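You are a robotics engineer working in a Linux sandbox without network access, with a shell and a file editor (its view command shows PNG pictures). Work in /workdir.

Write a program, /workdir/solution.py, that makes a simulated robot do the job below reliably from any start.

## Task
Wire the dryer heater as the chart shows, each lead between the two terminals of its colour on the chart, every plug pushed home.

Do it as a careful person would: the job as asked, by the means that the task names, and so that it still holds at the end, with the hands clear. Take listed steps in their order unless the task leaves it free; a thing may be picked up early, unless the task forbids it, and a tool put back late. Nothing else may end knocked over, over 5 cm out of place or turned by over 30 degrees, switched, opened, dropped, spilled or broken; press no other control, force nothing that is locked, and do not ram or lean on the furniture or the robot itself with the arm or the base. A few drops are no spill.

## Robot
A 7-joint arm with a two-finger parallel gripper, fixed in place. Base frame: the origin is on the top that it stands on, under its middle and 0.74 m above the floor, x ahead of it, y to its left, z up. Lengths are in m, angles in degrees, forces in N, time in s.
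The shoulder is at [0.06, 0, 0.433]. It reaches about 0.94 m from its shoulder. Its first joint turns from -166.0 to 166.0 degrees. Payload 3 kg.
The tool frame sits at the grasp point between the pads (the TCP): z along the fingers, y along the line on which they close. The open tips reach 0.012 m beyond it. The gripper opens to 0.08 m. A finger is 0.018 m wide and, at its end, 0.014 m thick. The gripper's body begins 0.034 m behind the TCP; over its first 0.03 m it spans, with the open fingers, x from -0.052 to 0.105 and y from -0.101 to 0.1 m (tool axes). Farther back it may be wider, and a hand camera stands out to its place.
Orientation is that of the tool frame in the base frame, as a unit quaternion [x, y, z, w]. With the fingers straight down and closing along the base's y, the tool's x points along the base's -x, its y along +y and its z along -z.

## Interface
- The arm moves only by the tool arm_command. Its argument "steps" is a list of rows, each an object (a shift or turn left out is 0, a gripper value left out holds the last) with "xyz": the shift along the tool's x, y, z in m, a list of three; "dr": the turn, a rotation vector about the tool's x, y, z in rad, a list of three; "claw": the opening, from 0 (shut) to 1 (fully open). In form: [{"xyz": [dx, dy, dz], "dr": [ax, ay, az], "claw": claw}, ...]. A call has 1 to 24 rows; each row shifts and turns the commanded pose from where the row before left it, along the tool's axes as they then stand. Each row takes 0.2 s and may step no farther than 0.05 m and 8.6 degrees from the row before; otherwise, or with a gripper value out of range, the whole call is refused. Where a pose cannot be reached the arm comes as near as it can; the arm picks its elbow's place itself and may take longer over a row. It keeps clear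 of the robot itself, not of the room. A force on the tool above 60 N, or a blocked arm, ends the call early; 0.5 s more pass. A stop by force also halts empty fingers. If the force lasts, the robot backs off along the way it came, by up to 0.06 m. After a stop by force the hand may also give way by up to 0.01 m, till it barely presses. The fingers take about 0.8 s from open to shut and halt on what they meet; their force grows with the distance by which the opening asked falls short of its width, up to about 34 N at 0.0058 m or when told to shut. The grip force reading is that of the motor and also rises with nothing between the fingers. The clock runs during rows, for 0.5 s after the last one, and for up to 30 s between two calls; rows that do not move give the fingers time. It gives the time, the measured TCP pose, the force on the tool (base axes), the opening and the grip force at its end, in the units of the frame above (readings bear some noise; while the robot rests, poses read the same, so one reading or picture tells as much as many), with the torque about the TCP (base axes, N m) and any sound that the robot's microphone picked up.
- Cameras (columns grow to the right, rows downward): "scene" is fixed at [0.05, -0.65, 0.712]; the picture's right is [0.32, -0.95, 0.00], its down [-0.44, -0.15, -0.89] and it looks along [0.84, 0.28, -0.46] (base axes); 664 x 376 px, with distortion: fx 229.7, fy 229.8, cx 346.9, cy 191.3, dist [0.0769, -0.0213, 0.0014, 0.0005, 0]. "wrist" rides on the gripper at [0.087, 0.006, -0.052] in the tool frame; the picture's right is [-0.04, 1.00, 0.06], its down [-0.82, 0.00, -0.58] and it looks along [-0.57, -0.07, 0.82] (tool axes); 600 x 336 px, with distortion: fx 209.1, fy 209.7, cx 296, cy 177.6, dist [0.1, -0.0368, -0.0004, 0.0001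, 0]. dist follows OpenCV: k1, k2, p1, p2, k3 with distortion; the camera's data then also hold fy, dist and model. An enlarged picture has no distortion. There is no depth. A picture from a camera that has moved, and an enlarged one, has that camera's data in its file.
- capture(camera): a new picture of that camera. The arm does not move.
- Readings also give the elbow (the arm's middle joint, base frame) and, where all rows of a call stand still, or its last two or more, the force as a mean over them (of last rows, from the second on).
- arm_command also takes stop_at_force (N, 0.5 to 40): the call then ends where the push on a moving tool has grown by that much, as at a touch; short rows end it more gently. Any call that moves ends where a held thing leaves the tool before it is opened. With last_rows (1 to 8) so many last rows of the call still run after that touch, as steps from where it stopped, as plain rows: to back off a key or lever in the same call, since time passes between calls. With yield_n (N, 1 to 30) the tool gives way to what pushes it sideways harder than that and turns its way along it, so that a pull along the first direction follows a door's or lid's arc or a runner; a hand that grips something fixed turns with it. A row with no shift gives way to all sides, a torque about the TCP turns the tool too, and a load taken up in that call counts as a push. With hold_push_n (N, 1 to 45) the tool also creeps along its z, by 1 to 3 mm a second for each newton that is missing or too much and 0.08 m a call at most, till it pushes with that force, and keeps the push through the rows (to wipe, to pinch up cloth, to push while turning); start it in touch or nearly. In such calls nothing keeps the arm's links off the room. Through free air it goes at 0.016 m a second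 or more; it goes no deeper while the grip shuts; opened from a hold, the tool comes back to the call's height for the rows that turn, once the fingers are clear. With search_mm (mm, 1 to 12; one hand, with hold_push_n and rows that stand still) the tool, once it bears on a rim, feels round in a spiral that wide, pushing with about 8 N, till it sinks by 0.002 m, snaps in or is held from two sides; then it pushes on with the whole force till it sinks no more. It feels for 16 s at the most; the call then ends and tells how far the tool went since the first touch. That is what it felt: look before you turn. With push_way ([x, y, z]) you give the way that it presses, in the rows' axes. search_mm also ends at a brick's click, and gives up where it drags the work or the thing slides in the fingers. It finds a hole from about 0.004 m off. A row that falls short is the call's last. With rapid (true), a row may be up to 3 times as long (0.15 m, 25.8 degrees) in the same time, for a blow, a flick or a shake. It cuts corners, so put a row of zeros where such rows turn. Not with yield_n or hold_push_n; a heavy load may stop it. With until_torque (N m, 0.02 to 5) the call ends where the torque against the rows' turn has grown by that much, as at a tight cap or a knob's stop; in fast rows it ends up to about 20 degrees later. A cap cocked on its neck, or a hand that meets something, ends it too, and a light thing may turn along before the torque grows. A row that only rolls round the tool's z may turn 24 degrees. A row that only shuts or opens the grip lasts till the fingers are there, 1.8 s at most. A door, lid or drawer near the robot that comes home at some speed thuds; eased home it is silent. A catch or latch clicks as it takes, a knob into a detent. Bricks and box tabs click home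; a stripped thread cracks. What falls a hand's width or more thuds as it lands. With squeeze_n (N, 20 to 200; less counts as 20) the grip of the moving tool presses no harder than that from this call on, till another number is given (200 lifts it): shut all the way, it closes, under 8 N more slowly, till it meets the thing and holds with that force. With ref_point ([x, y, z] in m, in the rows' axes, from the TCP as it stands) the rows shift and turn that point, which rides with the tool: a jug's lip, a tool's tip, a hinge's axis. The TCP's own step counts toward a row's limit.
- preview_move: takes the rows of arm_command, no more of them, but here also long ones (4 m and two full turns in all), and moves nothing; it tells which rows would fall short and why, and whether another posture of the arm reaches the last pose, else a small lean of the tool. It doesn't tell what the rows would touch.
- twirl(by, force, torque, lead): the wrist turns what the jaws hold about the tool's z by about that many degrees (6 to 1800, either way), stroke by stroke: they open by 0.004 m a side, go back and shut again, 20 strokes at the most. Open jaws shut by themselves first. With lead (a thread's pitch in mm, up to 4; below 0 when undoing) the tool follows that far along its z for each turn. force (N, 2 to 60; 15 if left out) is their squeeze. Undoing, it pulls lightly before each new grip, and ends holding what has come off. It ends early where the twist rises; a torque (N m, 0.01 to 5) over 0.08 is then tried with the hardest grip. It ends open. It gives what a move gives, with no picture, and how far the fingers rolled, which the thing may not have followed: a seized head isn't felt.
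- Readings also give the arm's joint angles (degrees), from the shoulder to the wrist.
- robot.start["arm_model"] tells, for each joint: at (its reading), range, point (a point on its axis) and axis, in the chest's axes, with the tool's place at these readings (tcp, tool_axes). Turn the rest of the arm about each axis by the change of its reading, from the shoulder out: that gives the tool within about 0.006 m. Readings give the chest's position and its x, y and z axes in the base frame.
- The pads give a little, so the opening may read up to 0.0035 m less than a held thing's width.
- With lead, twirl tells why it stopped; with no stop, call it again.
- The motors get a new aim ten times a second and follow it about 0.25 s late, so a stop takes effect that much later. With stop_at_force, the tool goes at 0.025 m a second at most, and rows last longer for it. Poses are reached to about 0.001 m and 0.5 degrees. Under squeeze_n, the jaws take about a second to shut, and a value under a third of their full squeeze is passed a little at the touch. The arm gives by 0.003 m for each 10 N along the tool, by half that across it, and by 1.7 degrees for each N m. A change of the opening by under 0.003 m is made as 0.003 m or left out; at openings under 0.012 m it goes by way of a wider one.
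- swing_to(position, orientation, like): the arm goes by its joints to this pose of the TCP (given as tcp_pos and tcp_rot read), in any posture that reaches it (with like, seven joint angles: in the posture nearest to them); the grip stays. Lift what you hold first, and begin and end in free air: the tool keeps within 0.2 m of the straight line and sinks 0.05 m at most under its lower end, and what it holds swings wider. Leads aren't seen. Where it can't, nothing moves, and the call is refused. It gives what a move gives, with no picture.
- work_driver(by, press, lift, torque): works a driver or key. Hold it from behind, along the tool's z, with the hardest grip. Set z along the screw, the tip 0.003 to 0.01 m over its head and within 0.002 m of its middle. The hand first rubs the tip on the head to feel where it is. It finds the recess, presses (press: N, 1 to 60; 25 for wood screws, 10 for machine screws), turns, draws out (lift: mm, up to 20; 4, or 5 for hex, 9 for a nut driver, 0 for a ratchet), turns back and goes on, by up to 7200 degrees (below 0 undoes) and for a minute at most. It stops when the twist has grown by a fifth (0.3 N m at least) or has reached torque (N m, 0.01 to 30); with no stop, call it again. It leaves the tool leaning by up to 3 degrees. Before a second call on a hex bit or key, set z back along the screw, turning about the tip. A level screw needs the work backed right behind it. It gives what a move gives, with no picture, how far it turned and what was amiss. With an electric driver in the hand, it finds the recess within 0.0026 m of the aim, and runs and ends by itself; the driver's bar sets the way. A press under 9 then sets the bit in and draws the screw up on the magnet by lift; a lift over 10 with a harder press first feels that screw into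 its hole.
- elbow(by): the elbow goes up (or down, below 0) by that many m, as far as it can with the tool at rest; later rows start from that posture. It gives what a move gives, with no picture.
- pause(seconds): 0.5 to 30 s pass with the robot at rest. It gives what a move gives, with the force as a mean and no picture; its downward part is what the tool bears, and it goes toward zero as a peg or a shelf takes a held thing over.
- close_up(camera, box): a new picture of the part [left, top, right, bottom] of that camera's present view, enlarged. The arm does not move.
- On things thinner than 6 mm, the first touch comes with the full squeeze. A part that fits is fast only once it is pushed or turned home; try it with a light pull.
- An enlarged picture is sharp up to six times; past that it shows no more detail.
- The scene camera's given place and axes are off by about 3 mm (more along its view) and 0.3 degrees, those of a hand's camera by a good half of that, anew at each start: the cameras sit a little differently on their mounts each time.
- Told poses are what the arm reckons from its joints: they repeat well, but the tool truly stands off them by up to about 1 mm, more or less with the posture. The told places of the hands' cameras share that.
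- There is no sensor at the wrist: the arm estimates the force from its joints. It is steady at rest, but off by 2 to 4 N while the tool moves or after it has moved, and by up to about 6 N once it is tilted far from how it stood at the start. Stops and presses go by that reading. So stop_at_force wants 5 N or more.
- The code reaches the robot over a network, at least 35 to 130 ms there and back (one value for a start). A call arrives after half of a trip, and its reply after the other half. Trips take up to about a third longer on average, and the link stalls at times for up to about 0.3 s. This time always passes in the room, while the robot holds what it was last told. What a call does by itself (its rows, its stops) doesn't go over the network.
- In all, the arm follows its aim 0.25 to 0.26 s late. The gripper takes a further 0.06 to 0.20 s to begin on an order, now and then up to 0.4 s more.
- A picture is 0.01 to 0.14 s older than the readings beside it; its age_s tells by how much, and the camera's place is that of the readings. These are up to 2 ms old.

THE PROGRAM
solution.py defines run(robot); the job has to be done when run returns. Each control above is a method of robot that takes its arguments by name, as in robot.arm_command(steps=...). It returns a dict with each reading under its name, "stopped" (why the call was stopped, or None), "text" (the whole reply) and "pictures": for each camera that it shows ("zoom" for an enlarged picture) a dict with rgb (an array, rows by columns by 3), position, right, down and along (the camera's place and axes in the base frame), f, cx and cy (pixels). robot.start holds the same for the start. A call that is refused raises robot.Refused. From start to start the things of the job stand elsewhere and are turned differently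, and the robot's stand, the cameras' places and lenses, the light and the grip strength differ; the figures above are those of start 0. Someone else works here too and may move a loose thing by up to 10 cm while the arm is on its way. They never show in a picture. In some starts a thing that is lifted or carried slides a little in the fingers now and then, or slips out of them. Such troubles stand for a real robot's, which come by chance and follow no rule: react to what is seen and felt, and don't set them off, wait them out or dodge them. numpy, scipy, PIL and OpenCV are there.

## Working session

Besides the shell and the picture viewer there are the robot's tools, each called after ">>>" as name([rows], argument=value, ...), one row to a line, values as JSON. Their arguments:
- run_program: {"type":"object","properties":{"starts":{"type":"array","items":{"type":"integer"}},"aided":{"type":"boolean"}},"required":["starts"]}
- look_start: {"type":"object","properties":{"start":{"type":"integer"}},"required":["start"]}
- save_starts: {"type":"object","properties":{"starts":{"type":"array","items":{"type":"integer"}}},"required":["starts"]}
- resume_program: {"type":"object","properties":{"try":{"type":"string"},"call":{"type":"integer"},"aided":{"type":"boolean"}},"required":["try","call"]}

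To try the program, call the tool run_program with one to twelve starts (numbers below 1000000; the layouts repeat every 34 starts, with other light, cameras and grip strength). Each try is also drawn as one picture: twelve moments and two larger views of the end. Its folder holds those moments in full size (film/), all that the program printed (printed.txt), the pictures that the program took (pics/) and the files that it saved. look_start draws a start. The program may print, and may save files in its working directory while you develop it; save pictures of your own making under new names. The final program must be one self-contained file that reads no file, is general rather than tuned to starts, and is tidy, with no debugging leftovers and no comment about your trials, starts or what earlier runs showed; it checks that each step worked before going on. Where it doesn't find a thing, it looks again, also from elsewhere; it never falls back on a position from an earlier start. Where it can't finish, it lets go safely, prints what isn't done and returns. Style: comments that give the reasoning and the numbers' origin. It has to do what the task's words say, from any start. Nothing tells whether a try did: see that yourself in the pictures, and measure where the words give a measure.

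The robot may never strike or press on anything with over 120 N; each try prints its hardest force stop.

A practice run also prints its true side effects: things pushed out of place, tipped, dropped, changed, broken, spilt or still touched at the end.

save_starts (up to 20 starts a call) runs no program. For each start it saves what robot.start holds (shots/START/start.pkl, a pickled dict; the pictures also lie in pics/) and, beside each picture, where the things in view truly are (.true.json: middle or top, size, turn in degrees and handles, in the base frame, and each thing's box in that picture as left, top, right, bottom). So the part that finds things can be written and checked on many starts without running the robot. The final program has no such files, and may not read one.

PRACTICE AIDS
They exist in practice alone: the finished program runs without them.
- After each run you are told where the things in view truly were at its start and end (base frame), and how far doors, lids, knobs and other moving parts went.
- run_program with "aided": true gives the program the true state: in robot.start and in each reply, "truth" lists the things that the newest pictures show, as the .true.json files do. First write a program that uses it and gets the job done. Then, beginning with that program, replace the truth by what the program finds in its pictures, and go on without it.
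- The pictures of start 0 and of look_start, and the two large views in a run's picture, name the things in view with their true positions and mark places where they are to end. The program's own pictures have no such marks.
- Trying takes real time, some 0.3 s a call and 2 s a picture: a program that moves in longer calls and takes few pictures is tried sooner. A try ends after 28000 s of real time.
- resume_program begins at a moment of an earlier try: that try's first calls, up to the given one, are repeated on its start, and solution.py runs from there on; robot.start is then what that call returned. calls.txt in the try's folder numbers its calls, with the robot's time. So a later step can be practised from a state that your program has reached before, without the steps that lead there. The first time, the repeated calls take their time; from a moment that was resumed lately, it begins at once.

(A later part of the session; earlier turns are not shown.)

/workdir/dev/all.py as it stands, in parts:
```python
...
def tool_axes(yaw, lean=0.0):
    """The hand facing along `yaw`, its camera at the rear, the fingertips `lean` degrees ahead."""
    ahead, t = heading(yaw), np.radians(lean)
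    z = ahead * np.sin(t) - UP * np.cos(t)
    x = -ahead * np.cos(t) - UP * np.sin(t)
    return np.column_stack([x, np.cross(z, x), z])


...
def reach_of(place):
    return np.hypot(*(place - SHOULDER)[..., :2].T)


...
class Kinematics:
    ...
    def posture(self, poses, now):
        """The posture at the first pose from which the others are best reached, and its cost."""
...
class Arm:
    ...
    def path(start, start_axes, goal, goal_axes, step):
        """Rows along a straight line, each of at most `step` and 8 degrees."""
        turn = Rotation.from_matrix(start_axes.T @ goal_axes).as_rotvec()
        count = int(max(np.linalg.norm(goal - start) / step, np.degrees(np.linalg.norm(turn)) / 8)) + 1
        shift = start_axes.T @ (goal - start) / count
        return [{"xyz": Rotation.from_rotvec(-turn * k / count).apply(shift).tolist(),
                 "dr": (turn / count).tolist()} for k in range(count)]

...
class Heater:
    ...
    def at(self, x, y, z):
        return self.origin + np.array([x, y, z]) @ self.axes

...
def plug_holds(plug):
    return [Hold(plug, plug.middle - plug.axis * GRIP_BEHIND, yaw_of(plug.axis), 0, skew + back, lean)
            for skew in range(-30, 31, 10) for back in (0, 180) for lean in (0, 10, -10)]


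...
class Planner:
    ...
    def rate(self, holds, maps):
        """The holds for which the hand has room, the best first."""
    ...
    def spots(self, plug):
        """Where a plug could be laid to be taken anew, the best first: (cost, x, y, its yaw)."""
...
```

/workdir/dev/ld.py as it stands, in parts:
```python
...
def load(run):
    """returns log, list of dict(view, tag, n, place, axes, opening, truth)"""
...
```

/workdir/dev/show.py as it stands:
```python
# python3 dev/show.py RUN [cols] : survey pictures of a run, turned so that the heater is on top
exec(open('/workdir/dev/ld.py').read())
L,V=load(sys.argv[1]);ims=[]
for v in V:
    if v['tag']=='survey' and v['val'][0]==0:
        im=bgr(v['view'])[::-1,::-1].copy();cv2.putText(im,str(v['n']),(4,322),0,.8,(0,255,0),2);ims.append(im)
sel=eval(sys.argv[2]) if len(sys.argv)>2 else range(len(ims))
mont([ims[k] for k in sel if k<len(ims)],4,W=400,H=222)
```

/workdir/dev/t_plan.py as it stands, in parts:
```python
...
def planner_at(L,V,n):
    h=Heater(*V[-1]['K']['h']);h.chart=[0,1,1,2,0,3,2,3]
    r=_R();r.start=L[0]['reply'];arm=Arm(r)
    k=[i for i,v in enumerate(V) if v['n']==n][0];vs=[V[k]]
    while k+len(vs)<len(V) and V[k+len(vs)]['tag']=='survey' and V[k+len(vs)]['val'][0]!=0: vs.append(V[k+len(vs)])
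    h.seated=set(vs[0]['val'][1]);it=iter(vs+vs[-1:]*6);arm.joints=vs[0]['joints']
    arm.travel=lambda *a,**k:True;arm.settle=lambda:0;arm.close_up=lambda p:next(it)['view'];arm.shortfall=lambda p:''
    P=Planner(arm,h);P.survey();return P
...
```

View /tmp/m.png

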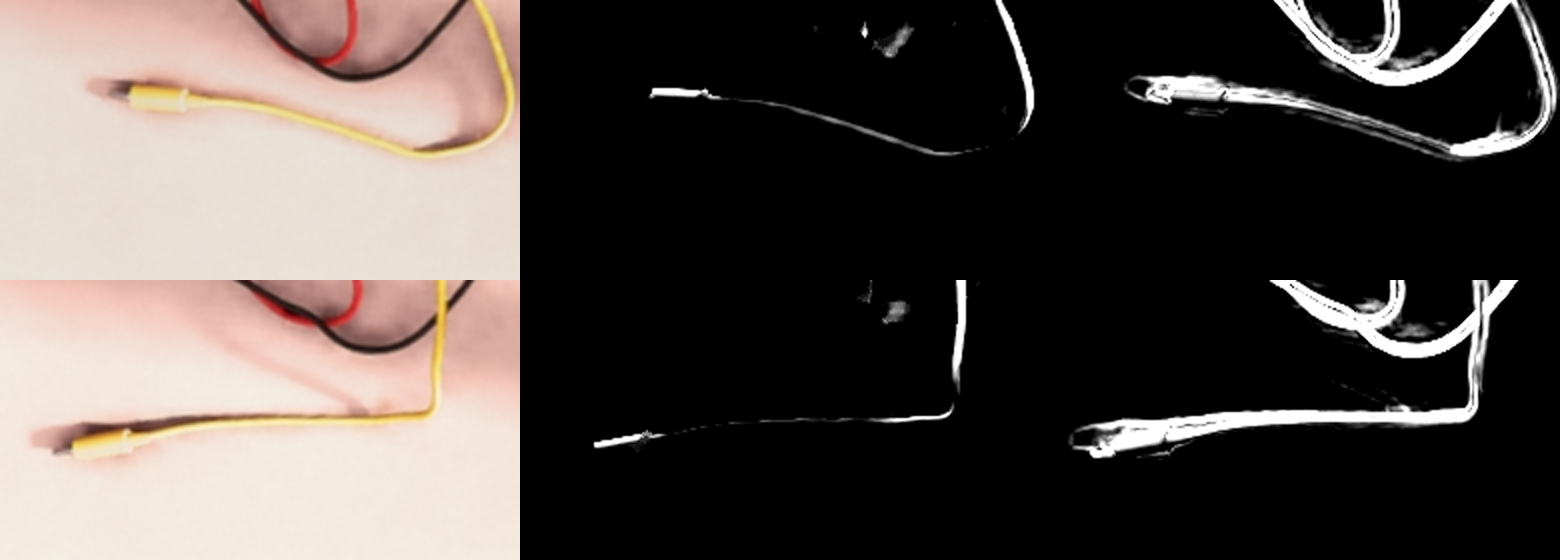

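```bash
cd /workdir; grep SURVEY runs/020_start24/dbg.txt | sed -n '4,18p' | cut -c8-150 | sed 's/blu[^ ]* *[^ ]* *[^ ]*\/[01]\...//g'; python3 dev/show.py 020_start24 "[3,4,5,6,7,8,9,10,11,12,14,17]"
```

```text
red[104. -90.]-58/0.95 yel[-208.  -56.]-10/0.96 yel[-262.  -40.]-10/0.94   red[115. -82.]-39/0.00 front
red[-104.  -44.]50/0.93 yel[-208.  -54.]-10/0.96 yel[-262.  -44.]-10/0.92   red[-110.  -39.]42/0.00 fro
red[-148.  -44.]44/0.80 yel[-208.  -56.]-10/0.96 yel[-262.  -42.]-10/0.93   red[ 101. -138.]-81/0.00 fr
red[-150.  -42.]44/0.77   yel[-194.  -66.]50/1.00 red[ 101. -146.]-84/0.00 yel[-202.  -60.]42/0.00 fron
red[-148.  -44.]44/0.79   yel[-178. -164.]86/0.87 red[ 102. -175.]-96/0.00 yel[-186. -163.]66/0.00 fron
red[-148.  -44.]44/0.77   yel[-134. -212.]110/0.91 red[ 102. -153.]-87/0.00 yel[-146. -215.]99/0.00 fro
red[-150.  -42.]44/0.76   yel[-212. -158.]92/1.00 red[ 84. -93.]-60/0.00 yel[-221. -157.]108/0.00 front
red[-150.  -42.]44/0.78   yel[-172. -208.]116/1.00 red[  99. -189.]-102/0.00 yel[-178. -211.]120/0.00 f
red[-148.  -44.]44/0.77   red[ 101. -145.]-84/0.00 front -0.288
red[-112.  -36.]2/0.98   red[  33. -222.]-117/0.00 front -0.288
red[-122.  -36.]20/1.00   red[  39. -237.]-123/0.00 front -0.288
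  red[  35. -179.]-105/0.00 front -0.288
  red[  37. -131.]-84/0.00 front -0.288
red[-132.  -74.]50/0.75   red[107. -97.]-69/0.00 front -0.288
red[-92. -62.]32/0.97   red[-99. -51.]39/0.00 front -0.288
```

View /tmp/m.png

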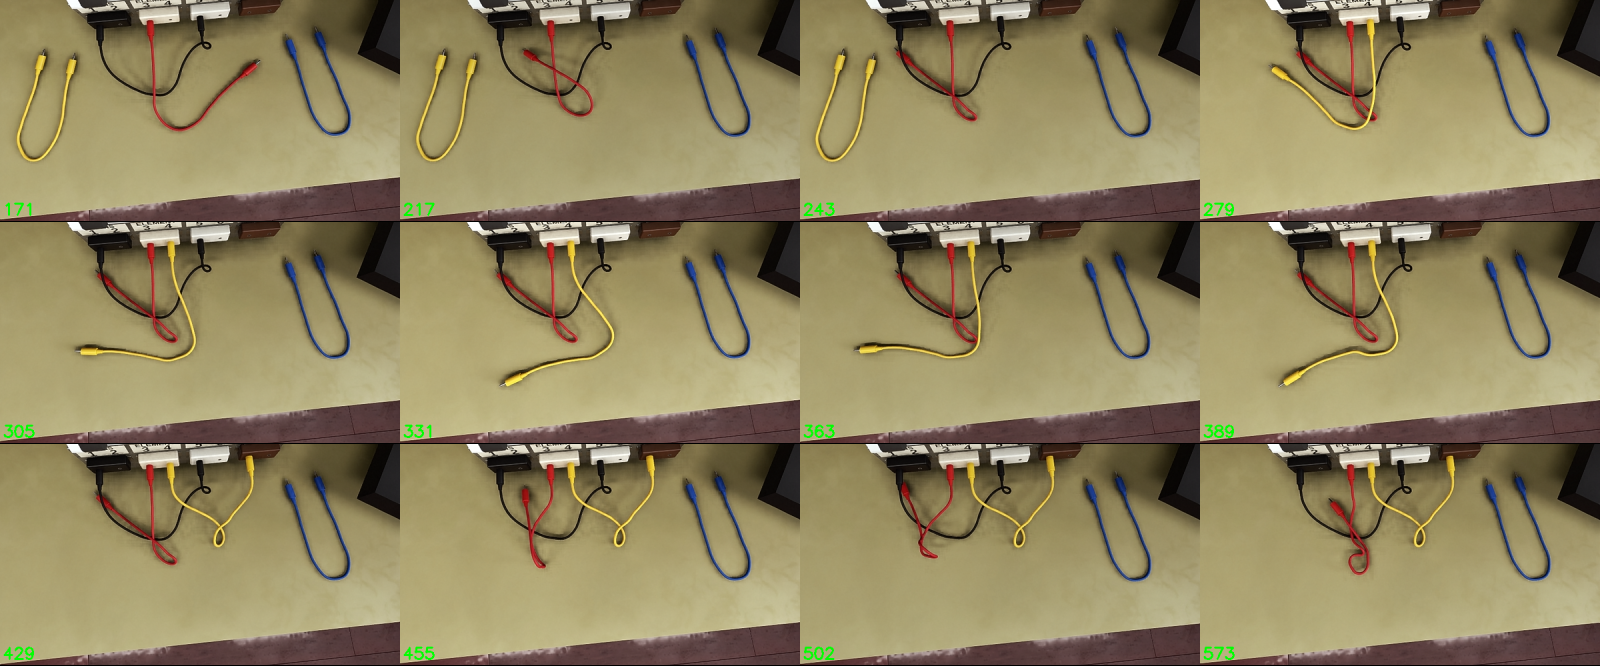

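```bash
cd /workdir; python3 - <<'EOF'
import sys; sys.path.insert(0,'dev')
from t_plan import *
L,V=load('020_start24')
for n in (279,305,331,363,389):
    P=planner_at(L,V,n)
    p=[p for p in P.plugs if p.colour==2][0]
    print(n,round(reach_of(p.middle),3),[(round(c,2),round(x,3),round(y,3),round(reach_of(P.heater.at(x,y,0)),3)) for c,x,y,_ in P.spots(p)[:2]], len(P.rate(plug_holds(p),[P.bench])))
K=P.arm.kinematics
print(K.range)
for r in (.7,.74,.76,.77,.78,.79,.8,.82):
    print(r,[ (round(K.posture([(np.array([r+.06,0,z]),tool_axes(90,l))],P.arm.joints)[1],1)) for z in (.01,.125) for l in (0,)], K.posture([(np.array([r+.06,0,.01]),tool_axes(90))],P.arm.joints)[0].round(), [round(K.posture([(np.array([r+.06,0,.01]),tool_axes(0,l))],P.arm.joints)[1],1) for l in (10,20)])
EOF
```

```text
279 0.641 [(np.float64(0.24), np.float64(-0.18), np.float64(-0.15), np.float64(0.646)), (np.float64(0.24), np.float64(-0.195), np.float64(-0.15), np.float64(0.661))] 0
305 0.649 [(np.float64(0.59), np.float64(-0.18), np.float64(-0.2), np.float64(0.662)), (np.float64(0.67), np.float64(-0.165), np.float64(-0.2), np.float64(0.648))] 42
331 0.624 [(np.float64(0.15), np.float64(-0.195), np.float64(-0.18), np.float64(0.67)), (np.float64(0.17), np.float64(-0.195), np.float64(-0.17), np.float64(0.667))] 42
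363 0.679 [(np.float64(0.36), np.float64(-0.195), np.float64(-0.2), np.float64(0.676)), (np.float64(0.39), np.float64(-0.18), np.float64(-0.2), np.float64(0.662))] 42
389 0.658 [(np.float64(0.03), np.float64(-0.165), np.float64(-0.2), np.float64(0.648)), (np.float64(0.03), np.float64(-0.18), np.float64(-0.2), np.float64(0.662))] 42
[[-164.  -99. -164.    6. -164.  -33. -209.]
 [ 164.   99.  164.  174.  164.  179.  119.]]
0.7 [np.float64(0.7), np.float64(0.0)] [  0.  67.  -0.  78.   0.  35. -90.] [np.float64(0.5), np.float64(0.5)]
0.74 [np.float64(2.0), np.float64(0.1)] [  0.  75.  -0.  61.   0.  44. -90.] [np.float64(1.2), np.float64(1.1)]
0.76 [np.float64(4.0), np.float64(0.3)] [  0.  81.  -0.  49.   0.  50. -90.] [np.float64(1.9), np.float64(1.6)]
0.77 [np.float64(6.6), np.float64(0.6)] [  0.  86.  -0.  39.   0.  55. -90.] [np.float64(2.5), np.float64(1.9)]
0.78 [np.float64(inf), np.float64(1.0)] [ 26.  91. -60.  47. -91. -33.  56.] [np.float64(3.4), np.float64(2.4)]
0.79 [np.float64(inf), np.float64(1.7)] [ 27.  91. -59.  47. -91. -32.  55.] [np.float64(4.9), np.float64(3.0)]
0.8 [np.float64(inf), np.float64(4.4)] [ 27.  91. -59.  47. -92. -32.  55.] [np.float64(8.2), np.float64(4.0)]
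0.82 [np.float64(inf), np.float64(inf)] [ 27.  91. -57.  46. -92. -31.  55.] [np.float64(inf), np.float64(8.5)]
```

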